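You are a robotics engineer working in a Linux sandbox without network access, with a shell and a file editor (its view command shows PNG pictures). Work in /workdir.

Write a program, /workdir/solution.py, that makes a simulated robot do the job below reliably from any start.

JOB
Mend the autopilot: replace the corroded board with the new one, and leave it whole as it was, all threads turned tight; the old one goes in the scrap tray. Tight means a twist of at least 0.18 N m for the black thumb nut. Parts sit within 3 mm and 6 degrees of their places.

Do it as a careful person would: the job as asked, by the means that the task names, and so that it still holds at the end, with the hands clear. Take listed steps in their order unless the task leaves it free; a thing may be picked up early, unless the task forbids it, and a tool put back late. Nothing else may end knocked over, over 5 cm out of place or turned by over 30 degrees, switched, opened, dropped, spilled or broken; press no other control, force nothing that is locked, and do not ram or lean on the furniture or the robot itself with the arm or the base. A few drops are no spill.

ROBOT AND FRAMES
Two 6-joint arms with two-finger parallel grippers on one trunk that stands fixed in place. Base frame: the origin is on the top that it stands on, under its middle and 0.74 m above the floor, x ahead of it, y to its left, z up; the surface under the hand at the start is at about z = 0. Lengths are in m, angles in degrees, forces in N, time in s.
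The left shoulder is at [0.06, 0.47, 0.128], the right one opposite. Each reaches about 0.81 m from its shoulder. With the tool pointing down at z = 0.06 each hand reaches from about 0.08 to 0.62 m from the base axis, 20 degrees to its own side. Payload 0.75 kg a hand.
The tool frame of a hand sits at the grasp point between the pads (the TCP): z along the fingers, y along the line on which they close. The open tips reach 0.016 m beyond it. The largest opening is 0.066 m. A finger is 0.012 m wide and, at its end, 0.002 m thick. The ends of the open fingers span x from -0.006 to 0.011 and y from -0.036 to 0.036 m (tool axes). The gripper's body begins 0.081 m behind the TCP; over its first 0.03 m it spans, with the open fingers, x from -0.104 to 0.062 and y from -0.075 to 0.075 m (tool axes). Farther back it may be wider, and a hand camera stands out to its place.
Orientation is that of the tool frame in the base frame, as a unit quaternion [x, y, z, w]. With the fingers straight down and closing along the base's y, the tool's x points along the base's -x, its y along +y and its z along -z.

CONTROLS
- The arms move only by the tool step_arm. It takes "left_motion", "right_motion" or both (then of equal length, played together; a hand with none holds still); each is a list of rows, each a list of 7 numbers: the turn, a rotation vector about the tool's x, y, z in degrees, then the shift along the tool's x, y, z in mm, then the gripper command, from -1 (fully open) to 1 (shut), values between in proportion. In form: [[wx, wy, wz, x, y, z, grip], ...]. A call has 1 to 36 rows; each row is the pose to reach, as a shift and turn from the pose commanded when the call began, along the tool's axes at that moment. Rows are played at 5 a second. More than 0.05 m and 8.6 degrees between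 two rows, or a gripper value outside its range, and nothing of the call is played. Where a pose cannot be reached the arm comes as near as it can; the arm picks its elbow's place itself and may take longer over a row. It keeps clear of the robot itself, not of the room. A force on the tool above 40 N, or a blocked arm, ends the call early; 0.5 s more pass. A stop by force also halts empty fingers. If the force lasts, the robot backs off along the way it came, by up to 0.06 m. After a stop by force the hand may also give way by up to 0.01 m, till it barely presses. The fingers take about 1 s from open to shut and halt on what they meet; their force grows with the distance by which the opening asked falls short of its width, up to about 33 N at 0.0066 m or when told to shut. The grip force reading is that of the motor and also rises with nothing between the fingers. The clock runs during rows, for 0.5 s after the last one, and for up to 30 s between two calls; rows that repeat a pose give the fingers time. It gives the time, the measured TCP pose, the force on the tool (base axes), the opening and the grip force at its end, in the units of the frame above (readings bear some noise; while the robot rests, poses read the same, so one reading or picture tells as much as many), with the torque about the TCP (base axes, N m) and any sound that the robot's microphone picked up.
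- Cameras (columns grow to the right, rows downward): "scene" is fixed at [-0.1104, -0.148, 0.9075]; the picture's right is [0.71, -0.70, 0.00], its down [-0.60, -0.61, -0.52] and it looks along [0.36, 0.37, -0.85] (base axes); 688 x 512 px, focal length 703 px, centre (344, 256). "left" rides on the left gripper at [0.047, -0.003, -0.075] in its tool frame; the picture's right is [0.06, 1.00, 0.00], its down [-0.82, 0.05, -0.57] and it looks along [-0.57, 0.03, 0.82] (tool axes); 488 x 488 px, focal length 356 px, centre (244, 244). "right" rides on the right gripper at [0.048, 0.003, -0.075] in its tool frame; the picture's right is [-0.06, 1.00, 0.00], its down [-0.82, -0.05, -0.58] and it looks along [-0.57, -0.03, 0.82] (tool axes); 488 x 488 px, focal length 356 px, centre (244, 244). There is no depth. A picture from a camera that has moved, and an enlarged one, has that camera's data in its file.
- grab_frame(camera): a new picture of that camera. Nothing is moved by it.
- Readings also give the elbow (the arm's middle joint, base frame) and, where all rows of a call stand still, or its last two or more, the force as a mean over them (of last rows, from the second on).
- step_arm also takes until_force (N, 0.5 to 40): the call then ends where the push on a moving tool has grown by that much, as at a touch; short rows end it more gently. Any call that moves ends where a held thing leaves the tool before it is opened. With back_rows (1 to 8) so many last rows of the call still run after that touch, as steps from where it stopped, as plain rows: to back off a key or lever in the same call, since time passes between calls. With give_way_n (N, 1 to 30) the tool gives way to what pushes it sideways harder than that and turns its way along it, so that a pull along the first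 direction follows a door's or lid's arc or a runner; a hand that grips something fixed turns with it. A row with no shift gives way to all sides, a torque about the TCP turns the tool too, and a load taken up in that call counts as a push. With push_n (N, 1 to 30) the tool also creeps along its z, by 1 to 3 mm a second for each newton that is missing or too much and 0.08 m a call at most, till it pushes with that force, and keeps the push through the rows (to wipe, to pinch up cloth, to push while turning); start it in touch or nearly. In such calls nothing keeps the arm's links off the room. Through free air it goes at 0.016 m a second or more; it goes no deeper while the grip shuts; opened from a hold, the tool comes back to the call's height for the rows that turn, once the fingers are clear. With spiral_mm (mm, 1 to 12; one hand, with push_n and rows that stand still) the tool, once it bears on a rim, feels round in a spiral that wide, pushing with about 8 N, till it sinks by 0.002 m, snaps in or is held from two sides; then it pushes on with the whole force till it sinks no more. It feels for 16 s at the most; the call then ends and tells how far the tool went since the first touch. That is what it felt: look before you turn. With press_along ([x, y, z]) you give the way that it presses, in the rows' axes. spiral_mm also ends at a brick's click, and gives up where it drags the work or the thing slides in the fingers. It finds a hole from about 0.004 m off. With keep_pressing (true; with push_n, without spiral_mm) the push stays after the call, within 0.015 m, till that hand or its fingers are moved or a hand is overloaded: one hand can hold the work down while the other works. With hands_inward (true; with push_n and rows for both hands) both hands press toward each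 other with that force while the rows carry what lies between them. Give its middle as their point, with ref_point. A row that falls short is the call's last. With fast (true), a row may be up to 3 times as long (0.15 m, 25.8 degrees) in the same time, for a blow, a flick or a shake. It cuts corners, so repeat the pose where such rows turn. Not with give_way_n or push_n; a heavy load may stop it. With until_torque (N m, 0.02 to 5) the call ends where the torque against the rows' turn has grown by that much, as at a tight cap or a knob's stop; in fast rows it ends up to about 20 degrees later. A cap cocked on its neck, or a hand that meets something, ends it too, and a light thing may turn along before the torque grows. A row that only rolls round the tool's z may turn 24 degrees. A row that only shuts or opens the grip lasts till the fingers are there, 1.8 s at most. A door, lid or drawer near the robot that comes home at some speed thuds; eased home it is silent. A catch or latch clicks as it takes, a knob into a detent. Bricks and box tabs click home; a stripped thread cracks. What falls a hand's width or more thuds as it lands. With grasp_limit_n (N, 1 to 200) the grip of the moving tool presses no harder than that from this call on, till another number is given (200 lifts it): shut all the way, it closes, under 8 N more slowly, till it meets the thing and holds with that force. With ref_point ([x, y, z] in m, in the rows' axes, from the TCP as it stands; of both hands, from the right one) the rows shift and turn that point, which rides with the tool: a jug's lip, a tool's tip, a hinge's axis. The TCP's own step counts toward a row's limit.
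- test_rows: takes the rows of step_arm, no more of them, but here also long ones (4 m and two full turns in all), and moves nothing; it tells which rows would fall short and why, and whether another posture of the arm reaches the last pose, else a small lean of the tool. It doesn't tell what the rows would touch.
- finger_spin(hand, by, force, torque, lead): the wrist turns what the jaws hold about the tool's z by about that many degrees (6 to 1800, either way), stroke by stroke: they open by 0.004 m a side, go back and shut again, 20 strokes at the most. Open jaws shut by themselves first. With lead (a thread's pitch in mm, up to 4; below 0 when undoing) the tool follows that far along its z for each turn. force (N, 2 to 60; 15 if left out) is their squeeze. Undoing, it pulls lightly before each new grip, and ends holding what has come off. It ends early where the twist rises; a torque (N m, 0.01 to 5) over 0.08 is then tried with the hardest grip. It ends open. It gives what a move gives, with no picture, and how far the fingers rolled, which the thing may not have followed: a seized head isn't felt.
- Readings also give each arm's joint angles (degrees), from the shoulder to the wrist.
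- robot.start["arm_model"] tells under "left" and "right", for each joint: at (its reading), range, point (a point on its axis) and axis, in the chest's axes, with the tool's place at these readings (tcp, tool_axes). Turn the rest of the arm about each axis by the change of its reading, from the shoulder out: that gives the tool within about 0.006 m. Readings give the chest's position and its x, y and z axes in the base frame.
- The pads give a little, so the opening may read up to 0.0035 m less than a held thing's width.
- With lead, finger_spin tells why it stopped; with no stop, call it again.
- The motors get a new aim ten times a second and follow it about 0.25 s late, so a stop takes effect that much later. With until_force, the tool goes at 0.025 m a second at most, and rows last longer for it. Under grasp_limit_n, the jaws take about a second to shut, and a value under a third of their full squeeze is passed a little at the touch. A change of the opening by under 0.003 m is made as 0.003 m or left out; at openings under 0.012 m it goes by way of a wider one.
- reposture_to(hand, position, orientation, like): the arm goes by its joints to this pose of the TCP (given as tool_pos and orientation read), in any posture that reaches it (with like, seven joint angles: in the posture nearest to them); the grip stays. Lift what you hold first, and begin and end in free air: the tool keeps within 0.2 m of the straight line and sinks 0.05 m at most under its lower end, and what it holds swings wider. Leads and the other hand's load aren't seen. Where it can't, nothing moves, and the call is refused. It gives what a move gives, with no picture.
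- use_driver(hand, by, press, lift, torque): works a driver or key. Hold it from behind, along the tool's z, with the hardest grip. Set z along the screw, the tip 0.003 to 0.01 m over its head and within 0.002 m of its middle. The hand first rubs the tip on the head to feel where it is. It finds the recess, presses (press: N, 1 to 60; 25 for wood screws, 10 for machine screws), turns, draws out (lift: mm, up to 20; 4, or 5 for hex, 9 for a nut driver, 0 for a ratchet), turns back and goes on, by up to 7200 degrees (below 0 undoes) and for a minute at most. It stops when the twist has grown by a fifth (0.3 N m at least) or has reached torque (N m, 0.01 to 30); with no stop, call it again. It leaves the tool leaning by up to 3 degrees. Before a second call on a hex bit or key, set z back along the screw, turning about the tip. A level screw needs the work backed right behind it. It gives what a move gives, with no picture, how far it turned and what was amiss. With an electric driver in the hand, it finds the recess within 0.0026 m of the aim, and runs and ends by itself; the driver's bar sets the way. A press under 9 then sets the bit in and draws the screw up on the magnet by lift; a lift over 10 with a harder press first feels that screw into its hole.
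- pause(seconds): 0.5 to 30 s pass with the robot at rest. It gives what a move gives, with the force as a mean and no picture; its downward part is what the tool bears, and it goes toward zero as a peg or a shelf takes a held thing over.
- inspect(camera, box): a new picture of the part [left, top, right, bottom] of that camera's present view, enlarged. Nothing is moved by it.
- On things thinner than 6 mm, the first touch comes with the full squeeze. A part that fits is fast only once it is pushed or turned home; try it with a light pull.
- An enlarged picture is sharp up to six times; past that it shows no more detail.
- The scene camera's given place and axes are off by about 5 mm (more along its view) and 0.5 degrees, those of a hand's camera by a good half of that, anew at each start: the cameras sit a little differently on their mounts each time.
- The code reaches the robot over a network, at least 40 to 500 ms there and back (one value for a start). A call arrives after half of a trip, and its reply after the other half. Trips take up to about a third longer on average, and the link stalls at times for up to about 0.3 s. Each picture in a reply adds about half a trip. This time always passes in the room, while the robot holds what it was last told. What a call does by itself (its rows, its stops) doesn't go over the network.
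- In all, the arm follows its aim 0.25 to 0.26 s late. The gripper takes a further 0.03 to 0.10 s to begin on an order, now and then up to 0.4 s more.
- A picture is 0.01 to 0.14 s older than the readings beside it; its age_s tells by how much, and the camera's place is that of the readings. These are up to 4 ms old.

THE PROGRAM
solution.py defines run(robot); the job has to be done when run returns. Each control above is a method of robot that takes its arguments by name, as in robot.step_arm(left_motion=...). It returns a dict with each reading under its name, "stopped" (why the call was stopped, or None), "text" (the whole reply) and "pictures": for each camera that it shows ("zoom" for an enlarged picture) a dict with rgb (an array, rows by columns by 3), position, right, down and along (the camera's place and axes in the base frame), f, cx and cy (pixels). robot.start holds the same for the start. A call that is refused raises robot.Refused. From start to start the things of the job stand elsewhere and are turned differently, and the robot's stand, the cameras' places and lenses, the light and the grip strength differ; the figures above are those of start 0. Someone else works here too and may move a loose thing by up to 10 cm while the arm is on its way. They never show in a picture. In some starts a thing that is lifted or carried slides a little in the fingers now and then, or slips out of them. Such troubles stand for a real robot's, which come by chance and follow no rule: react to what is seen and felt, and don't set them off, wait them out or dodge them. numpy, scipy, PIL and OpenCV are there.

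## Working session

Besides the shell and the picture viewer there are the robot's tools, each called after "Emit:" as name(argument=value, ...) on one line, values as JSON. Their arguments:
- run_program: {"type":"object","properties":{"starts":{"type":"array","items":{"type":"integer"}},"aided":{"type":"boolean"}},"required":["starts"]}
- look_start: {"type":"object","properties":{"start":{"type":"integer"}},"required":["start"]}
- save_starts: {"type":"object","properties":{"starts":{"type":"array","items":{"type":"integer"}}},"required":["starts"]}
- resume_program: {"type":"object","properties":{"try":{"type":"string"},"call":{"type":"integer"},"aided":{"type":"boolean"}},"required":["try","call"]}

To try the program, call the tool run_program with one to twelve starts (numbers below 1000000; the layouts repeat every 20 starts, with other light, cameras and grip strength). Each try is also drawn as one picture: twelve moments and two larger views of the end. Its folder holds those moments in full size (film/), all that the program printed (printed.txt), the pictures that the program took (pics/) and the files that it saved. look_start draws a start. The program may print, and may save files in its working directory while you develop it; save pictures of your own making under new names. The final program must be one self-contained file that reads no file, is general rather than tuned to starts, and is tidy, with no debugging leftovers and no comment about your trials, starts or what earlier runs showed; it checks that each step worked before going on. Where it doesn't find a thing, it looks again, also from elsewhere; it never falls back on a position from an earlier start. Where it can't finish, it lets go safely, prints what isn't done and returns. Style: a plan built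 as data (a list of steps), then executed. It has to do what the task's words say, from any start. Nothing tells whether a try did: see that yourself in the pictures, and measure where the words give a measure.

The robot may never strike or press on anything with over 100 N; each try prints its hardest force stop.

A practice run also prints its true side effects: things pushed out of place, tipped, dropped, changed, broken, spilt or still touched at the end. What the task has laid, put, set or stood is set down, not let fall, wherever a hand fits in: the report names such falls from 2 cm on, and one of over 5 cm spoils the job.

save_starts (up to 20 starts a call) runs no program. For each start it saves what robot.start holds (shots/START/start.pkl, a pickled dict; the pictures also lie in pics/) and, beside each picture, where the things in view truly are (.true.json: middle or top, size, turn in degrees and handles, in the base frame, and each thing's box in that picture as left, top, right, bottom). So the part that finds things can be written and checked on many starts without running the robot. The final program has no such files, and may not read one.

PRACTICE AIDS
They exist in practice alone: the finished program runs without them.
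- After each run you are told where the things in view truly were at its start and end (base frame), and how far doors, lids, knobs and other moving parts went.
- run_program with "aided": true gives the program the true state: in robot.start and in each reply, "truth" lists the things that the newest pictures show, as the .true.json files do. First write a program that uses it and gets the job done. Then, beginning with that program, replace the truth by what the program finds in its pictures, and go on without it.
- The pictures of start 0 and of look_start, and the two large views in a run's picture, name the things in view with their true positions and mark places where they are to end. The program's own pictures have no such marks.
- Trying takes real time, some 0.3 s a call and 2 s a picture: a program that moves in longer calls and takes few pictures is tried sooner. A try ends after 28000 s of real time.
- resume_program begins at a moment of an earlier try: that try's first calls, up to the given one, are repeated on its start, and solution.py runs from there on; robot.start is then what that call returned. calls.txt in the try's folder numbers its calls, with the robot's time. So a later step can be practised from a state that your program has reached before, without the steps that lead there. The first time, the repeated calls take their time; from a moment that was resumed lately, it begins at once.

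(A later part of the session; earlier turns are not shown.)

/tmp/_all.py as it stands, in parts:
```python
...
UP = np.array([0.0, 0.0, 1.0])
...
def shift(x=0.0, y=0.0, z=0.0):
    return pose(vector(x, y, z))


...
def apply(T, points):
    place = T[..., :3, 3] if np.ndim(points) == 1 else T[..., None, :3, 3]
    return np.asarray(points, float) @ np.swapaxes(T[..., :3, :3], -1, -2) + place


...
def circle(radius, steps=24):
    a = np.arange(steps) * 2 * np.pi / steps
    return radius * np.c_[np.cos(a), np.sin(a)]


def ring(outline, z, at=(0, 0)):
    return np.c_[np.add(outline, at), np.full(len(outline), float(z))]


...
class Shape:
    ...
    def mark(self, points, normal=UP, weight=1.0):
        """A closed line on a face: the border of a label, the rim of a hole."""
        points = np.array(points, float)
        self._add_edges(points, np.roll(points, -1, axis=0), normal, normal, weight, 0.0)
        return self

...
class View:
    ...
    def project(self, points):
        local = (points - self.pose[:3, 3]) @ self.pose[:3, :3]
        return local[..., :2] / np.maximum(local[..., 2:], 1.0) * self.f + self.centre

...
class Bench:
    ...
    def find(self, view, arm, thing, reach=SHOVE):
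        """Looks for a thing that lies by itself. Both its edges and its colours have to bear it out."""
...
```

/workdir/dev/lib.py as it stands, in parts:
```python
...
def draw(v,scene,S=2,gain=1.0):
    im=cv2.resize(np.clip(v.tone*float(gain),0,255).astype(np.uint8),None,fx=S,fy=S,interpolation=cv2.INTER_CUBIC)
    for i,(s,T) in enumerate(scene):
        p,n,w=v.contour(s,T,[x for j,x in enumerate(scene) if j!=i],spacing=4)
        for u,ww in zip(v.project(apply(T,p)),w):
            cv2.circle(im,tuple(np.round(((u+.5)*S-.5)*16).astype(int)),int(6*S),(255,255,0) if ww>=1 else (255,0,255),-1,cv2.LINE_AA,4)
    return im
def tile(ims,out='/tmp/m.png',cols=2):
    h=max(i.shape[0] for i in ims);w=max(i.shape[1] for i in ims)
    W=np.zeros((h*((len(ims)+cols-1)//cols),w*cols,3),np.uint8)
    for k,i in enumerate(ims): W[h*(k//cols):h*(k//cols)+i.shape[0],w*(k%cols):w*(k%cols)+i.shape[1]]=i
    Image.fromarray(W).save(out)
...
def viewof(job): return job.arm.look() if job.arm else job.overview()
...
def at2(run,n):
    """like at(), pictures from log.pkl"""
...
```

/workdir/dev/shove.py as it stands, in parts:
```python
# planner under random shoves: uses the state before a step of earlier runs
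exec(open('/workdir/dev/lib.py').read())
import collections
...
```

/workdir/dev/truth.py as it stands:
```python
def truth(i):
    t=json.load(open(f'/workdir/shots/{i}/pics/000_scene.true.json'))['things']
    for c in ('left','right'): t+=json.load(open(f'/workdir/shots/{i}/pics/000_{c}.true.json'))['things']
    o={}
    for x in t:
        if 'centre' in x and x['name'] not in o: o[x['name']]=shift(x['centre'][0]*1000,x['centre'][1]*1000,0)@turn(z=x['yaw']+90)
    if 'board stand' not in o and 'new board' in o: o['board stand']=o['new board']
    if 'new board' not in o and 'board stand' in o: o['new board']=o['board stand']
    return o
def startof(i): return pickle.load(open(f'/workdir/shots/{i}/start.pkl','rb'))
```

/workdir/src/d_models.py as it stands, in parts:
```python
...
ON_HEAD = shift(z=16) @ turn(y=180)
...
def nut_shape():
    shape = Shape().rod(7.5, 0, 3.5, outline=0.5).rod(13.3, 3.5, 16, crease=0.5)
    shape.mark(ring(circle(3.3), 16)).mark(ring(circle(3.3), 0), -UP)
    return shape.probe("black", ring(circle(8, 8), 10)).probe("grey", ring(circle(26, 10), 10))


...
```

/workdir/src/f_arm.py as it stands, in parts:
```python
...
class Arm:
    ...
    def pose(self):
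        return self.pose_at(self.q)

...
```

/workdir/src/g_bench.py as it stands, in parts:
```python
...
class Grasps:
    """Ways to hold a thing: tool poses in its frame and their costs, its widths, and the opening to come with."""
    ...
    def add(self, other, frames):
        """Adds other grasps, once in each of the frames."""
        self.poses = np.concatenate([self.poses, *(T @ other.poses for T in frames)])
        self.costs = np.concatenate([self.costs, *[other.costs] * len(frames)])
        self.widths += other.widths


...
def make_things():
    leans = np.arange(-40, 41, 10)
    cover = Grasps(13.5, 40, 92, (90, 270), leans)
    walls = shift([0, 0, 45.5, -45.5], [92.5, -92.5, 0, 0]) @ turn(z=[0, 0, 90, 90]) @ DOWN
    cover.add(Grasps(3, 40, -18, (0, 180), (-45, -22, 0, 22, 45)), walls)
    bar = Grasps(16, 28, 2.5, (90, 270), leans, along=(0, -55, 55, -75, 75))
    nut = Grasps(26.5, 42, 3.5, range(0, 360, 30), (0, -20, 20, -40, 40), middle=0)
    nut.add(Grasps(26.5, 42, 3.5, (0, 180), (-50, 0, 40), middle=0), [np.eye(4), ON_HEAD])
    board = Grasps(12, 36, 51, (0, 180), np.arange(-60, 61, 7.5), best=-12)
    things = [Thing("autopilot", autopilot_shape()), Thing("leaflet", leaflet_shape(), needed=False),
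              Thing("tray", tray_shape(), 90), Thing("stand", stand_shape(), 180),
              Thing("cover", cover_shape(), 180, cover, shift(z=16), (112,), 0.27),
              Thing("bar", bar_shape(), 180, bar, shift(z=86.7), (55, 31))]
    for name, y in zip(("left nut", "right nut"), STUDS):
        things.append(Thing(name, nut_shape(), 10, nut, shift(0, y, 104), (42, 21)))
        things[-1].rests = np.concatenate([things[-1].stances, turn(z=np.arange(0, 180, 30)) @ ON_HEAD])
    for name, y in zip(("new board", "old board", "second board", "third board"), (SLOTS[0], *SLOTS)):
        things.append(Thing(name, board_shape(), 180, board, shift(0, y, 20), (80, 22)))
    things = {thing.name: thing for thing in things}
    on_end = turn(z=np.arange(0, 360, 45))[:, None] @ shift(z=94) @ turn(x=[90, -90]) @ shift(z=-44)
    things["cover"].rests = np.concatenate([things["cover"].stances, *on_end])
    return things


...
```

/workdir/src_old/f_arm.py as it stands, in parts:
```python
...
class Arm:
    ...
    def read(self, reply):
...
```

```bash
cd /workdir; for r in 047_start2 047_start3; do echo == $r; sed -n '/STEP 4/,$p' runs/$r/trace.txt | grep -v "roll \|bearings" | cut -c1-200; done
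```

```text
== 047_start2
[44] STEP 4 lay the right nut aside t 121.5 wall 107
[44] FORCED flip
[45]   set down right nut right 254
[48]   hold right nut 0.49,0.45/70 0.52,0.48/74 0.55,0.53/78 [ 0.3  0.  -3.4  0.   0.  -0. ] err [ 0.3 -2.7  2.6] yaw -2 tilt 1
[48]   brought to [ 160. -180.   16.] up [-0.  0. -1.] tool z [ 0.  0. -1.] q [ 69.5   1.9 120.3  -0.6  57.9  68.3]
[49]     ! ['stopped in row 13 (right hand): the force on the tool changed by as much as was asked; the commanded pose now ']
[49]   lower from [-0.5 -0.7 48.6  0.   0.  -0.2] to [-0.8 -0.2  2.6 -0.2  0.1 -0. ] push 0.3
[54]   find right nut right True 0.62,0.60/57 agr 1.00 [ 156.9 -180.3   20.4] -162 moved [-3.1 -0.3 -0.2] err [-0.5 -3.3  4.4] yaw -22 tilt 0
[54]   choose right nut NONE
[54]   choose right nut right lean 0 yaw 150 [ 0.   0.  -3.5] [ 0.1 -0.  -1. ]
[56]   find right nut right True 0.56,0.52/43 agr 1.00 [ 159.6 -181.2   22.3] -104 moved [ 2.7 -0.9  0.1] err [ 1.7 -4.1  6.3] yaw 36 tilt 0
[59]   find right nut right True 0.57,0.55/67 agr 1.00 [ 159.7 -180.3   19.3] 130 moved [ 0.1  0.9 -0.1] err [ 1.7 -3.5  3.3] yaw -90 tilt 0
[63]   lift right nut miss [-0.8 -1.5 -1.1 -0.2  0.3 -0.2] op 26.2
[64]   set down right nut right 254
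[66]   hold right nut 0.52,0.49/71 0.52,0.50/71 0.56,0.53/80 [ 0.2 -0.2  0.4 -0.  -0.   0. ] err [ 0.5 -3.7  2.4] yaw 85 tilt 2
[66]   brought to [ 130. -120.   16.] up [ 0.  0. -1.] tool z [ 0.  0. -1.] q [ 76.8  10.5 108.9  -0.3  60.9  18.7]
[67]     ! ['stopped in row 14 (right hand): the force on the tool changed by as much as was asked; the commanded pose now ']
[67]   lower from [ 0.7  0.3 45.4 -0.1  0.1 -0.2] to [ 0.7  1.1  2.5  0.4 -0.2 -0. ] push -0.2
[72]   find right nut right True 0.62,0.57/60 agr 1.00 [ 130.6 -118.3   17.9] 108 moved [0.6 1.7 0.3] err [ 1.4 -3.6  1.9] yaw -24 tilt 0
[72]   choose right nut left lean -50 yaw -120 [-7.7 -0.  -4.4] [-0.4 -0.7 -0.6]
[75]   find right nut left True 0.49,0.37/35 agr 0.80 [ 155.9 -138.2   24.3] 114 moved [ 25.3 -19.9   0.5] err [-1.3 21.1  8.4] yaw -16 tilt 0
[78]   find right nut left False 0.23,0.20/17
[78] PRINT   the right nut isn't where it was
[84]   fallen back right nut False 
[84]   find right nut right True 0.30,0.27/10 0.89,0.75/31 0.30,0.16/8 0.31,0.25/12 agr 1.00 [ 178.2 -192.7    0. ] 110 moved [ 22.3 -54.5  -3.7] err [-0.  -0.7  0. ] yaw -20 tilt 0
[84] STEP 13 screw the right nut on tight t 272.1 wall 358
[85]   choose right nut right lean 0 yaw 110
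[87]   find right nut right True 0.74,0.70/50 agr 1.00 [ 178.7 -193.7    0. ] 110 moved [ 0.5 -1.1 -0.1] err [ 0.5 -1.7  0. ] yaw -20 tilt 0
[90]   find right nut right True 0.68,0.62/66 agr 1.00 [ 178.7 -194.4    0. ] 110 moved [ 0.  -0.7 -0. ] err [ 0.5 -2.4  0. ] yaw -20 tilt 0
[92]   lift right nut miss [ 0.5  0.6  0.8 -0.1 -0.3  0. ] op 26.2
[95]   hold right nut 0.70,0.64/78 0.72,0.64/79 [-0.3  0.1  0.2 -0.  -0.   0. ] err [ 0.7 -0.6 -0.3] yaw -21 tilt 0
[97]   hold right nut 0.64,0.60/71 0.62,0.60/68 [ 0.2 -0.1 -0.1  0.   0.   0. ] err [-0.3 -0.9  0.4] yaw -20 tilt 0
[101]   lower from [-0.2  0.2 13.3  0.   0.   0. ] to [ 0.8  0.1  0.2  0.3 -0.5  0. ] push 6.0
[102]   press 5 [1.3, 3.5, 4.0] [ 0.   0.   0.  -0.  -0.   0.1]
[105]   pull False rise [-0.1  0.1  0.2] force [-3.2, -7.2, -20.1]
[129]     ! ['stopped in row 12 (right hand): the torque grew by the amount asked; the commanded pose is now the measured on']
[141]   seat right nut 0.62,0.59/50 [-0.2  0.  -0.1  1.2  0.   0.2] err [ 0.1  0.  -0. ] yaw -14 tilt 0
[141] DONE 401.1 wall 467
== 047_start3
[44] STEP 4 lay the right nut aside t 134.8 wall 115
[44] FORCED flip
[45]   set down right nut right 273
[48]   hold right nut 0.47,0.44/68 0.50,0.45/74 0.50,0.48/73 [ 0.2 -0.2 -3.7 -0.2  0.  -0. ] err [0.9 0.2 3.2] yaw 28 tilt 0
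[48]   brought to [ 340. -360.   16.] up [-0.  0. -1.] tool z [ 0.  0. -1.] q [ 23.8  -0.2 123.1  -1.   58.9  48. ]
[49]     ! ['stopped in row 12 (right hand): the force on the tool changed by as much as was asked; the commanded pose now ']
[49]   lower from [-0.2  0.5 48.2  0.4 -0.1 -0.2] to [-0.4 -1.1  3.5  0.3 -0.1 -0.4] push 2.4
[54]   find right nut right True 0.62,0.57/57 agr 1.00 [ 338.2 -360.    20.8] 179 moved [-1.8  0.   0.3] err [-0.1  0.3  4.8] yaw -11 tilt 0
[54]   choose right nut right lean 40 yaw 119 [-6.4  0.  -0.6] [ 0.4 -0.6 -0.7]
[57]   find right nut right True 0.60,0.56/51 agr 1.00 [ 339.1 -359.2   21. ] 150 moved [ 1.   0.7 -0.2] err [1.  0.6 5.1] yaw -40 tilt 0
[60]   find right nut right True 0.61,0.58/71 agr 1.00 [ 339.2 -359.4   22.2] 140 moved [ 0.1 -0.2  0.4] err [1.  0.4 6.3] yaw -50 tilt 0
[62]   lift right nut miss [-0.  -0.8 -0.7 -0.1 -0.3 -0.2] op 26.4
[63]   set down right nut right 317
[66]   hold right nut 0.58,0.54/74 0.62,0.54/81 0.62,0.54/81 [ 0.8  0.2  0.7  0.  -0.   0. ] err [-4.3  2.3 -0.1] yaw 18 tilt 97
[66]   brought to [ 361.3 -295.    13.3] up [ 0.9 -0.5  0. ] tool z [ 0.7 -0.4 -0.6] q [ 56.7  10.2 126.5 -62.7  61.7 125.7]
[67]   lower from [ 0.3 -0.3 44.6  0.1 -0.1 -0.2] to [ 1.4 -0.1  0.6 -0.4 -1.  -0.1] push 12.5
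[72]   find right nut right True 0.60,0.58/58 agr 1.00 [ 366.  -296.7   12.6] -30 moved [ 4.7 -1.7 -0.2] err [-2.   0.9 -1. ] yaw -0 tilt 90
[72]   choose right nut right lean 50 yaw -30 [-7.7  0.  20.4] [-0.5  0.3 -0.8]
[74]   find right nut right True 0.66,0.52/42 agr 0.80 [ 366.7 -296.7   12. ] -30 moved [0.7 0.  0.8] err [-1.2  1.  -1.4] yaw -0 tilt 90
[77]   find right nut right True 0.61,0.56/56 agr 0.70 [ 367.  -296.8   12.4] -29 moved [ 0.3 -0.1  0.9] err [-0.9  1.  -0.9] yaw 1 tilt 90
[79]   lift right nut miss [-0.4  0.9  0.7  0.1 -0.1 -0.3] op 26.1
[80]   set down right nut right 499
[82]   hold right nut 0.43,0.35/39 0.61,0.55/60 [ 1.   0.  -2.5 -0.1  0.2  0.2] err [-1.7 -0.4 -2.3] yaw 75 tilt 175
[82]   brought to [ 400. -210.    0.] up [0. 0. 1.] tool z [ 0.8 -0.  -0.6] q [ 56.4  12.1 124.  -78.6  42.8 115.6]
[83]   lower from [-2.9 -1.1 45.7  0.2  0.  -0.2] to [ 1.3  0.3 -1.6  0.1 -0.4  0.2] push 10.7
[88]   find right nut right True 0.98,0.73/20 agr 1.00 [ 397.5 -209.     0. ] 0 moved [-2.5  1.   0. ] err [-5.4 -0.4  0. ] yaw 75 tilt 180
[88] FORCED flip done
[88]   choose right nut right lean 0 yaw 0
[90]   find right nut right True 0.77,0.68/50 agr 1.00 [ 402.1 -208.2    0. ] 0 moved [ 4.6  0.8 -0.2] err [-0.8  0.4  0. ] yaw 75 tilt 180
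[93]   find right nut right True 0.65,0.62/62 0.18,0.11/13 0.26,0.24/17 agr 1.00 [ 402.5 -207.8    0. ] 0 moved [ 0.4  0.4 -0.2] err [-0.4  0.8  0. ] yaw 75 tilt 180
[95]   lift right nut miss [ 0.2 -0.7 -1.1  0.1 -0.1 -0.2] op 26.1
[96]   set down right nut right 499
[98]   hold right nut 0.59,0.54/65 0.60,0.56/67 0.60,0.56/68 [-0.3  0.2  1.1  0.1 -0.  -0. ] err [-1.  -1.9 -1.4] yaw 75 tilt 179
[98]   brought to [130. -60.   0.] up [0. 0. 1.] tool z [ 0.  0. -1.] q [80.4 19.9 95.1 -1.6 66.6 78.5]
[99]   lower from [-3.3  0.9 43.7  0.4 -0.3 -0. ] to [ 0.2 -1.  -1.7  0.1  0.   0.5] push 11.2
[104]   find right nut right True 0.78,0.72/61 agr 1.00 [129.1 -61.5   0. ] 0 moved [-0.9 -1.5  0.4] err [-1.8 -0.9 -0. ] yaw 74 tilt 180
[104] STEP 13 screw the right nut on tight t 314.5 wall 361
[105]   choose right nut right lean 0 yaw 0
[107]   find right nut right True 0.78,0.74/52 agr 1.00 [129.1 -61.6   0. ] 1 moved [-0.  -0.1  0.1] err [-1.8 -1.   0. ] yaw 75 tilt 180
[110]   find right nut right True 0.65,0.61/62 agr 1.00 [129.  -61.4   0. ] 0 moved [-0.   0.2 -0.1] err [-1.9 -0.8 -0. ] yaw 74 tilt 180
[112]   lift right nut miss [ 1.1 -0.9 -1.1 -0.3  0.1  0.2] op 26.1
[115]   hold right nut 0.59,0.53/67 0.61,0.55/70 0.61,0.55/70 [-0.3  0.2  0.9 -0.2 -0.   0. ] err [ 0.2 -1.2 -2.3] yaw 75 tilt 180
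[117]   hold right nut 0.59,0.53/67 0.62,0.57/70 0.62,0.57/71 [-0. -0.  0.  0. -0.  0.] err [ 0.2 -1.2 -2.3] yaw 75 tilt 180
[122]   lower from [-0.1  0.7 14.4 -0.1 -0.1 -0. ] to [ 0.5  0.2 -7.6  0.2 -0.  -0.2] push 9.4
[123]   press 5 [-0.2, 0.9, 2.7] [ 0.  -0.1 -0.  -0.  -0.  -0. ]
[125]   pull True rise [0.3 0.  6.1] force [0.6, -0.2, -3.7]
[126]   set down right nut right 273
[128]   hold right nut 0.63,0.58/90 0.72,0.69/103 [-0.1 -0.  -3.3 -0.2 -0.1  0. ] err [-0.1 -0.6  1. ] yaw -6 tilt 180
[128]   brought to [ 310. -270.   16.] up [ 0.  0. -1.] tool z [ 0. -0. -1.] q [ 40.3   3.6 118.1  -1.3  60.2   8.3]
[130]     ! ['stopped in row 13 (right hand): the force on the tool changed by as much as was asked; the commanded pose now ']
[130]   lower from [-1.4 -0.7 42.2 -0.2  0.6  0.1] to [ 1.3 -0.7  1.6  0.2 -0.3 -0.4] push 1.1
[135]   find right nut right True 0.78,0.73/75 agr 1.00 [ 310.8 -271.1   19.5] 53 moved [ 0.8 -1.1  0. ] err [ 0.2 -0.3  3.5] yaw -82 tilt 180
[135]   choose right nut right lean 40 yaw 30 [-6.4  0.  -0.6] [-0.5 -0.3 -0.8]
[137]   find right nut right True 0.80,0.75/66 agr 1.00 [ 314.4 -269.1   21. ] 95 moved [3.5 2.  0.5] err [3.4 1.4 5. ] yaw -40 tilt 180
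[140]   find right nut right True 0.72,0.66/83 agr 1.00 [ 313.8 -269.6   20.4] -33 moved [-0.6 -0.4  0. ] err [2.7 1.  4.4] yaw 12 tilt 180
[142]   lift right nut miss [-1.   0.5 -2.1  0.1  0.1  0.2] op 26.1
[143]   set down right nut right 317
[145]   hold right nut 0.76,0.73/98 [ 0.1  0.2  0.6  0.1 -0.   0.1] err [-1.5  2.2  0.5] yaw -3 tilt 89
[145]   brought to [ 361.3 -295.    13.3] up [ 0.9 -0.5  0. ] tool z [ 0.7 -0.4 -0.6] q [ 56.3  10.4 126.8 -63.2  61.6 125.7]
[146]   lower from [ 1.1 -2.3 44.2 -0.1  0.1 -0.2] to [ 0.3  0.   0.7 -0.6 -1.   0. ] push 13.6
[151]   find right nut right True 0.80,0.76/77 agr 1.00 [ 362.5 -295.2   14.4] -30 moved [ 1.2 -0.2 -0.2] err [-1.5  1.3  0. ] yaw 1 tilt 90
[151]   choose right nut right lean 50 yaw -30 [-7.7  0.  20.4] [-0.6  0.3 -0.7]
[153]   find right nut right True 0.85,0.65/55 agr 0.80 [ 365.3 -295.1   14.7] -30 moved [ 2.8  0.1 -0.4] err [1.3 1.4 0.6] yaw 1 tilt 90
[156]   find right nut right True 0.67,0.53/62 agr 0.70 [ 365.6 -295.4   14.7] -30 moved [ 0.3 -0.3  0.4] err [1.6 1.2 0.7] yaw 1 tilt 90
[158]   lift right nut miss [-0.3  0.5  0.2  0.1 -0.2 -0.1] op 26.1
[159]   set down right nut right 499
[161]   hold right nut 0.76,0.69/69 [ 0.1 -0.1  0.2 -0.1 -0.   0.1] err [ 1.1 -0.1  0.3] yaw -74 tilt 0
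[161]   brought to [ 400. -210.    0.] up [0. 0. 1.] tool z [ 0.8  0.  -0.6] q [ 56.3  12.2 123.8 -78.8  42.7 115.3]
[162]   lower from [-0.   0.2 45.3  0.1 -0.2  0.2] to [ 1.1  0.5  0.1  0.2 -0.6  0. ] push 9.9
[167]   find right nut right True 0.99,0.82/24 agr 1.00 [ 400.5 -209.6    0. ] 0 moved [ 0.5  0.4 -0.1] err [-0.4 -0.   0. ] yaw -74 tilt 0
[167] PRINT   the right nut hasn't caught its thread
[169]   choose right nut right lean 0 yaw 30
[171]   find right nut right True 0.81,0.74/55 agr 1.00 [ 401.6 -209.9    0. ] 0 moved [ 1.1 -0.3  0.2] err [ 0.7 -0.3  0. ] yaw -74 tilt 0
[174]   find right nut right True 0.71,0.64/70 agr 1.00 [ 401.3 -210.     0. ] 0 moved [-0.3 -0.1  0.2] err [ 0.4 -0.4  0. ] yaw -74 tilt 0
[176]   lift right nut miss [ 1.  -0.2  0.   0.1  0.2  0.4] op 26.1
[179]   hold right nut 0.71,0.67/80 0.72,0.67/79 [-0.4  0.   0.7  0.1 -0.  -0. ] err [ 0.8 -0.3 -0.1] yaw -74 tilt 0
[181]   hold right nut 0.64,0.62/72 0.65,0.61/72 [ 0.1  0.  -0.1 -0.1  0.   0. ] err [ 0.5 -0.   1. ] yaw -74 tilt 0
[186]   lower from [-0.4  0.2 14.5 -0.1  0.  -0.1] to [ 0.4  0.2 -0.3  0.2 -0.1 -0.2] push 10.9
[187]   press 5 [-1.6, -2.0, 0.5] [ 0.1 -0.   0.   0.  -0.   0. ]
[190]   pull False rise [0.  0.2 0.1] force [-3.1, -4.3, -20.8]
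[214]     ! ['stopped in row 12 (right hand): the torque grew by the amount asked; the commanded pose is now the measured on']
[226]   seat right nut 0.65,0.62/55 [ 0.4 -0.9  0.7 -1.6 -1.3 -0.5] err [0.5 0.  0. ] yaw -42 tilt 0
[226] DONE 643.8 wall 802
```

```bash
cd /workdir; cat > /tmp/t6.py <<'E'
exec(open('/workdir/dev/lib.py').read())
ims=[]
for n in (128,140,145,153,156,161):
    job=at2('047_start3',n);v=viewof(job);nut=job.bench['right nut'];arm=job.arm
    if arm.load: T=arm.pose@arm.hold
    else: job.bench.find(v,arm,nut);T=nut.pose
    u=v.project(apply(T,(0,0,8))).astype(int)*4
    im=draw(v,[(nut.shape,T)],S=4,gain=2.5);raw=draw(v,[],S=4,gain=2.5)
    ims+= [x[u[1]-240:u[1]+240,u[0]-240:u[0]+240] for x in (im,)]
tile(ims,cols=3)
E
OMP_NUM_THREADS=1 python3 /tmp/t6.py
```

```text
(no output)
```

View /tmp/m.png

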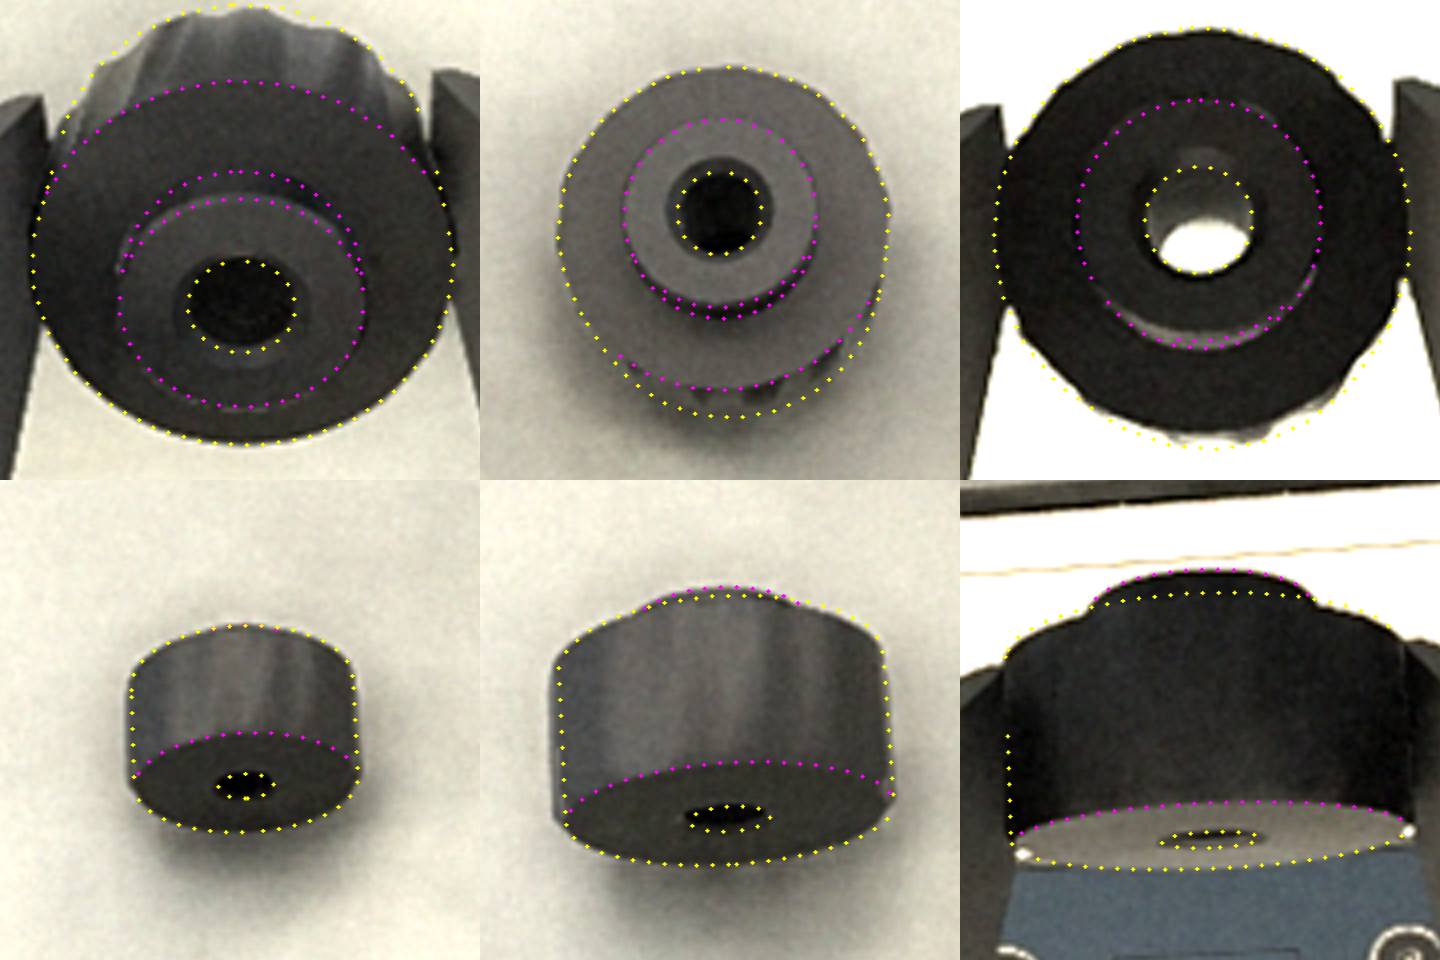

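```bash
cd /workdir; python3 - <<'E'
p='src/g_bench.py';s=open(p).read()
s=s.replace('''    nut.add(Grasps(26.5, 42, 3.5, (0, 180), (-50, 0, 40), middle=0), [np.eye(4), ON_HEAD])
''','''    nut.add(Grasps(26.5, 42, 3.5, (0, 180), (-50, 0, 40), middle=0), [np.eye(4), ON_HEAD @ shift(z=-2)])
''')
open(p,'w').write(s)
p='src/d_models.py';s=open(p).read()
s=s.replace(".mark(ring(circle(3.3), 0), -UP)",".mark(ring(circle(3.9), 0), -UP)")
open(p,'w').write(s)
E
bash dev/mk.sh t 'FLIP={"right nut","left nut"};ONLY={0,1,2,14}'
```

```text
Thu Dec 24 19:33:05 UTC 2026
```

Emit:
run_program(starts=[20,21,25,27,30,31,34,36], aided=true)

```text
start 20: the program ran to its end; ended at 650 s after 233 calls; force stops 0; side effects: none; picture: runs/048_start20/film.png
truly, at the start (base frame, m): autopilot cover middle [0.36, 0.05, 0.07], turned -90.0 degrees; new board middle [0.283, -0.166, 0.038], turned -73.0 degrees; black thumb nut middle [0.36, 0.126, 0.112], turned -90.0 degrees; black thumb nut middle [0.36, -0.026, 0.112], turned -90.0 degrees; scrap tray top [0.276, 0.384, 0.004], turned -70.0 degrees; board stand middle [0.283, -0.166, 0.008], turned -73.0 degrees; scrap tray middle [0.276, 0.384, 0.018], turned -70.0 degrees; leaflet middle [0.602, 0.049, 0.133], turned -109.0 degrees
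truly, at the end (base frame, m): autopilot cover middle [0.36, 0.05, 0.07], turned -90.0 degrees; new board middle [0.283, -0.166, 0.038], turned -73.0 degrees; black thumb nut middle [0.36, 0.126, 0.112], turned -117.0 degrees; black thumb nut middle [0.36, -0.026, 0.112], turned -90.0 degrees; scrap tray top [0.276, 0.384, 0.004], turned -70.0 degrees; leaflet middle [0.602, 0.049, 0.133], turned -109.0 degrees; scrap tray middle [0.276, 0.384, 0.018], turned -70.0 degrees; board stand middle [0.283, -0.166, 0.008], turned -73.0 degrees
[176]   the left nut hasn't caught its thread

start 21: the program ran to its end; ended at 684 s after 281 calls; force stops 0; side effects: none; picture: runs/048_start21/film.png
truly, at the start (base frame, m): autopilot cover middle [0.31, 0.0, 0.07], turned -90.0 degrees; new board middle [0.241, -0.271, 0.038], turned -101.0 degrees; black thumb nut middle [0.31, 0.076, 0.112], turned -90.0 degrees; black thumb nut middle [0.31, -0.076, 0.112], turned -90.0 degrees; scrap tray top [0.133, 0.239, 0.004], turned -66.0 degrees; leaflet middle [0.52, -0.122, 0.133], turned -77.0 degrees; board stand middle [0.241, -0.271, 0.008], turned -101.0 degrees; scrap tray middle [0.133, 0.239, 0.018], turned -66.0 degrees
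truly, at the end (base frame, m): autopilot cover middle [0.31, 0.0, 0.07], turned -90.0 degrees; new board middle [0.241, -0.271, 0.038], turned -101.0 degrees; black thumb nut middle [0.154, -0.005, 0.008], turned -165.0 degrees; black thumb nut middle [0.31, -0.076, 0.112], turned -90.0 degrees; scrap tray top [0.133, 0.239, 0.004], turned -66.0 degrees; board stand middle [0.241, -0.271, 0.008], turned -101.0 degrees; scrap tray middle [0.133, 0.239, 0.018], turned -66.0 degrees; leaflet middle [0.52, -0.122, 0.133], turned -77.0 degrees
[92]   the left nut isn't where it was
[135]   the left nut hasn't caught its thread
[148]   the left nut hasn't caught its thread
[176]   the left nut hasn't caught its thread
[188]   the left nut hasn't caught its thread
[217]   the left nut hasn't caught its thread
[230]   the left nut hasn't caught its thread
[259]   the left nut hasn't caught its thread
[271]   the left nut hasn't caught its thread
[281] STOPPED 8 tries have failed

start 25: the program ran to its end; ended at 630 s after 231 calls; force stops 0; side effects: none; picture: runs/048_start25/film.png
truly, at the start (base frame, m): autopilot cover middle [0.36, 0.15, 0.07], turned -90.0 degrees; new board middle [0.271, -0.071, 0.038], turned -75.0 degrees; black thumb nut middle [0.36, 0.226, 0.112], turned -90.0 degrees; black thumb nut middle [0.36, 0.074, 0.112], turned -90.0 degrees; scrap tray top [0.253, 0.368, 0.004], turned -116.0 degrees; scrap tray middle [0.253, 0.368, 0.018], turned -116.0 degrees; leaflet middle [0.672, 0.186, 0.133], turned -82.0 degrees
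truly, at the end (base frame, m): autopilot cover middle [0.36, 0.15, 0.07], turned -90.0 degrees; new board middle [0.271, -0.071, 0.038], turned -75.0 degrees; black thumb nut middle [0.36, 0.226, 0.112], turned 155.0 degrees; black thumb nut middle [0.36, 0.074, 0.112], turned -90.0 degrees; scrap tray top [0.253, 0.368, 0.004], turned -116.0 degrees; scrap tray middle [0.253, 0.368, 0.018], turned -116.0 degrees; leaflet middle [0.672, 0.186, 0.133], turned -82.0 degrees; board stand middle [0.271, -0.071, 0.008], turned -75.0 degrees
[176]   the left nut hasn't caught its thread

start 27: the program ran to its end; ended at 600 s after 228 calls; force stops 0; side effects: none; picture: runs/048_start27/film.png
truly, at the start (base frame, m): autopilot cover middle [0.21, -0.1, 0.07], turned -90.0 degrees; new board middle [0.05, -0.274, 0.038], turned -83.0 degrees; black thumb nut middle [0.21, -0.024, 0.112], turned -90.0 degrees; black thumb nut middle [0.21, -0.176, 0.112], turned -90.0 degrees; scrap tray top [0.187, 0.279, 0.004], turned -102.0 degrees; leaflet middle [0.472, -0.099, 0.133], turned -78.0 degrees; scrap tray middle [0.187, 0.279, 0.018], turned -102.0 degrees; board stand middle [0.05, -0.274, 0.008], turned -83.0 degrees
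truly, at the end (base frame, m): autopilot cover middle [0.21, -0.1, 0.07], turned -90.0 degrees; new board middle [0.05, -0.274, 0.038], turned -83.0 degrees; black thumb nut middle [0.21, -0.024, 0.112], turned 33.0 degrees; black thumb nut middle [0.21, -0.176, 0.112], turned -90.0 degrees; scrap tray top [0.187, 0.279, 0.004], turned -102.0 degrees; leaflet middle [0.472, -0.099, 0.133], turned -78.0 degrees; board stand middle [0.05, -0.274, 0.008], turned -83.0 degrees; scrap tray middle [0.187, 0.279, 0.018], turned -102.0 degrees
[170]   the left nut isn't where it was

start 30: the program ran to its end; ended at 677 s after 253 calls; force stops 0; side effects: none; picture: runs/048_start30/film.png
truly, at the start (base frame, m): autopilot cover middle [0.36, 0.0, 0.07], turned -90.0 degrees; new board middle [0.32, -0.209, 0.038], turned -122.0 degrees; black thumb nut middle [0.36, 0.076, 0.112], turned -90.0 degrees; black thumb nut middle [0.36, -0.076, 0.112], turned -90.0 degrees; scrap tray top [0.337, 0.383, 0.004], turned -103.0 degrees; board stand middle [0.32, -0.209, 0.008], turned -122.0 degrees; scrap tray middle [0.337, 0.383, 0.018], turned -103.0 degrees; leaflet middle [0.538, -0.009, 0.133], turned -95.0 degrees
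truly, at the end (base frame, m): autopilot cover middle [0.36, 0.0, 0.07], turned -90.0 degrees; new board middle [0.32, -0.209, 0.038], turned -122.0 degrees; black thumb nut middle [0.36, 0.076, 0.112], turned 145.0 degrees; black thumb nut middle [0.36, -0.076, 0.112], turned -90.0 degrees; scrap tray top [0.337, 0.383, 0.004], turned -103.0 degrees; leaflet middle [0.538, -0.009, 0.133], turned -95.0 degrees; board stand middle [0.32, -0.209, 0.008], turned -122.0 degrees; scrap tray middle [0.337, 0.383, 0.018], turned -103.0 degrees
[179]   the left nut hasn't caught its thread

start 31: the program ran to its end; ended at 613 s after 234 calls; force stops 0; side effects: none; picture: runs/048_start31/film.png
truly, at the start (base frame, m): autopilot cover middle [0.26, -0.05, 0.07], turned -90.0 degrees; new board middle [0.166, -0.295, 0.038], turned -53.0 degrees; black thumb nut middle [0.26, 0.026, 0.112], turned -90.0 degrees; black thumb nut middle [0.26, -0.126, 0.112], turned -90.0 degrees; scrap tray top [0.259, 0.256, 0.004], turned -110.0 degrees; leaflet middle [0.53, 0.078, 0.133], turned -109.0 degrees; board stand middle [0.166, -0.295, 0.008], turned -53.0 degrees; scrap tray middle [0.259, 0.256, 0.018], turned -110.0 degrees
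truly, at the end (base frame, m): autopilot cover middle [0.26, -0.05, 0.07], turned -90.0 degrees; new board middle [0.166, -0.295, 0.038], turned -53.0 degrees; black thumb nut middle [0.26, 0.026, 0.112], turned 38.0 degrees; black thumb nut middle [0.26, -0.126, 0.112], turned -90.0 degrees; scrap tray top [0.259, 0.256, 0.004], turned -110.0 degrees; scrap tray middle [0.259, 0.256, 0.018], turned -110.0 degrees; leaflet middle [0.53, 0.078, 0.133], turned -109.0 degrees; board stand middle [0.166, -0.295, 0.008], turned -53.0 degrees
[174]   the left nut hasn't caught its thread

start 34: the program ran to its end; ended at 625 s after 234 calls; force stops 0; side effects: none; picture: runs/048_start34/film.png
truly, at the start (base frame, m): autopilot cover middle [0.31, 0.15, 0.07], turned -90.0 degrees; new board middle [0.361, -0.025, 0.038], turned -95.0 degrees; black thumb nut middle [0.31, 0.226, 0.112], turned -90.0 degrees; black thumb nut middle [0.31, 0.074, 0.112], turned -90.0 degrees; scrap tray top [0.313, 0.49, 0.004], turned -64.0 degrees; scrap tray middle [0.313, 0.49, 0.018], turned -64.0 degrees; leaflet middle [0.587, 0.193, 0.133], turned -85.0 degrees
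truly, at the end (base frame, m): autopilot cover middle [0.31, 0.15, 0.07], turned -90.0 degrees; new board middle [0.361, -0.025, 0.038], turned -95.0 degrees; black thumb nut middle [0.31, 0.226, 0.112], turned -30.0 degrees; black thumb nut middle [0.31, 0.074, 0.112], turned -90.0 degrees; scrap tray top [0.313, 0.49, 0.004], turned -64.0 degrees; leaflet middle [0.587, 0.193, 0.133], turned -85.0 degrees; board stand middle [0.361, -0.025, 0.008], turned -95.0 degrees; scrap tray middle [0.313, 0.49, 0.018], turned -64.0 degrees
[176]   the left nut hasn't caught its thread

start 36: the program ran to its end; ended at 598 s after 228 calls; force stops 0; side effects: none; picture: runs/048_start36/film.png
truly, at the start (base frame, m): autopilot cover middle [0.21, 0.0, 0.07], turned -90.0 degrees; new board middle [0.28, -0.262, 0.038], turned -61.0 degrees; black thumb nut middle [0.21, 0.076, 0.112], turned -90.0 degrees; black thumb nut middle [0.21, -0.076, 0.112], turned -90.0 degrees; scrap tray top [0.182, 0.235, 0.004], turned -129.0 degrees; leaflet middle [0.437, 0.121, 0.133], turned -104.0 degrees; board stand middle [0.28, -0.262, 0.008], turned -61.0 degrees; scrap tray middle [0.182, 0.235, 0.018], turned -129.0 degrees
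truly, at the end (base frame, m): autopilot cover middle [0.21, 0.0, 0.07], turned -90.0 degrees; new board middle [0.28, -0.262, 0.038], turned -61.0 degrees; black thumb nut middle [0.21, 0.076, 0.112], turned -142.0 degrees; black thumb nut middle [0.21, -0.076, 0.112], turned -90.0 degrees; scrap tray top [0.182, 0.235, 0.004], turned -129.0 degrees; scrap tray middle [0.182, 0.235, 0.018], turned -129.0 degrees; leaflet middle [0.437, 0.121, 0.133], turned -104.0 degrees; board stand middle [0.28, -0.262, 0.008], turned -61.0 degrees
[173]   the left nut hasn't caught its thread
```

```bash
cd /workdir && ls && ls src dev && cat dev/mk.sh && wc -l src/*.py && ls runs | tail -20
```

```text
__pycache__
dev
mont.py
pics
runs
shots
solution.py
src
src_old
start0
dev:
PA.pkl
PB.pkl
base0.py
bench.py
bench.sh
calib.py
e1.py
e10.py
e11.py
e2.py
e3.py
e4.py
e5.py
e6.py
e7.py
e8.py
e9.py
fake.py
hb.py
hcache.py
holds.py
kin0.py
lib.py
lows.py
mk.sh
pm.py
pm2.py
presses.py
pulls.py
puts.py
rec.py
shove.py
solution_025.py
solution_027.py
solution_032.py
solution_042.py
src_035
src_040
src_045
trace.py
truth.py
tumble.py
x1.py

src:
a_geom.py
b_shapes.py
c_view.py
d_models.py
e_chain.py
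f_arm.py
g_bench.py
h_job.py
#!/bin/bash
# mk.sh          -> final; mk.sh t ['python line'] -> with tracing
cd /workdir
cat src/[a-z]_*.py > solution.py
if [ "$1" = t ]; then cat dev/trace.py >> solution.py; echo "$2" >> solution.py; fi
python3 -m py_compile solution.py; date
  118 src/a_geom.py
  127 src/b_shapes.py
  300 src/c_view.py
   97 src/d_models.py
  139 src/e_chain.py
  353 src/f_arm.py
  253 src/g_bench.py
  552 src/h_job.py
 1939 total
045_start1414
045_start1415
045_start1416
045_start1417
045_start1418
045_start1419
045_start1420
045_start1421
046_start1415
046_start1421
047_start2
047_start3
048_start20
048_start21
048_start25
048_start27
048_start30
048_start31
048_start34
048_start36
```

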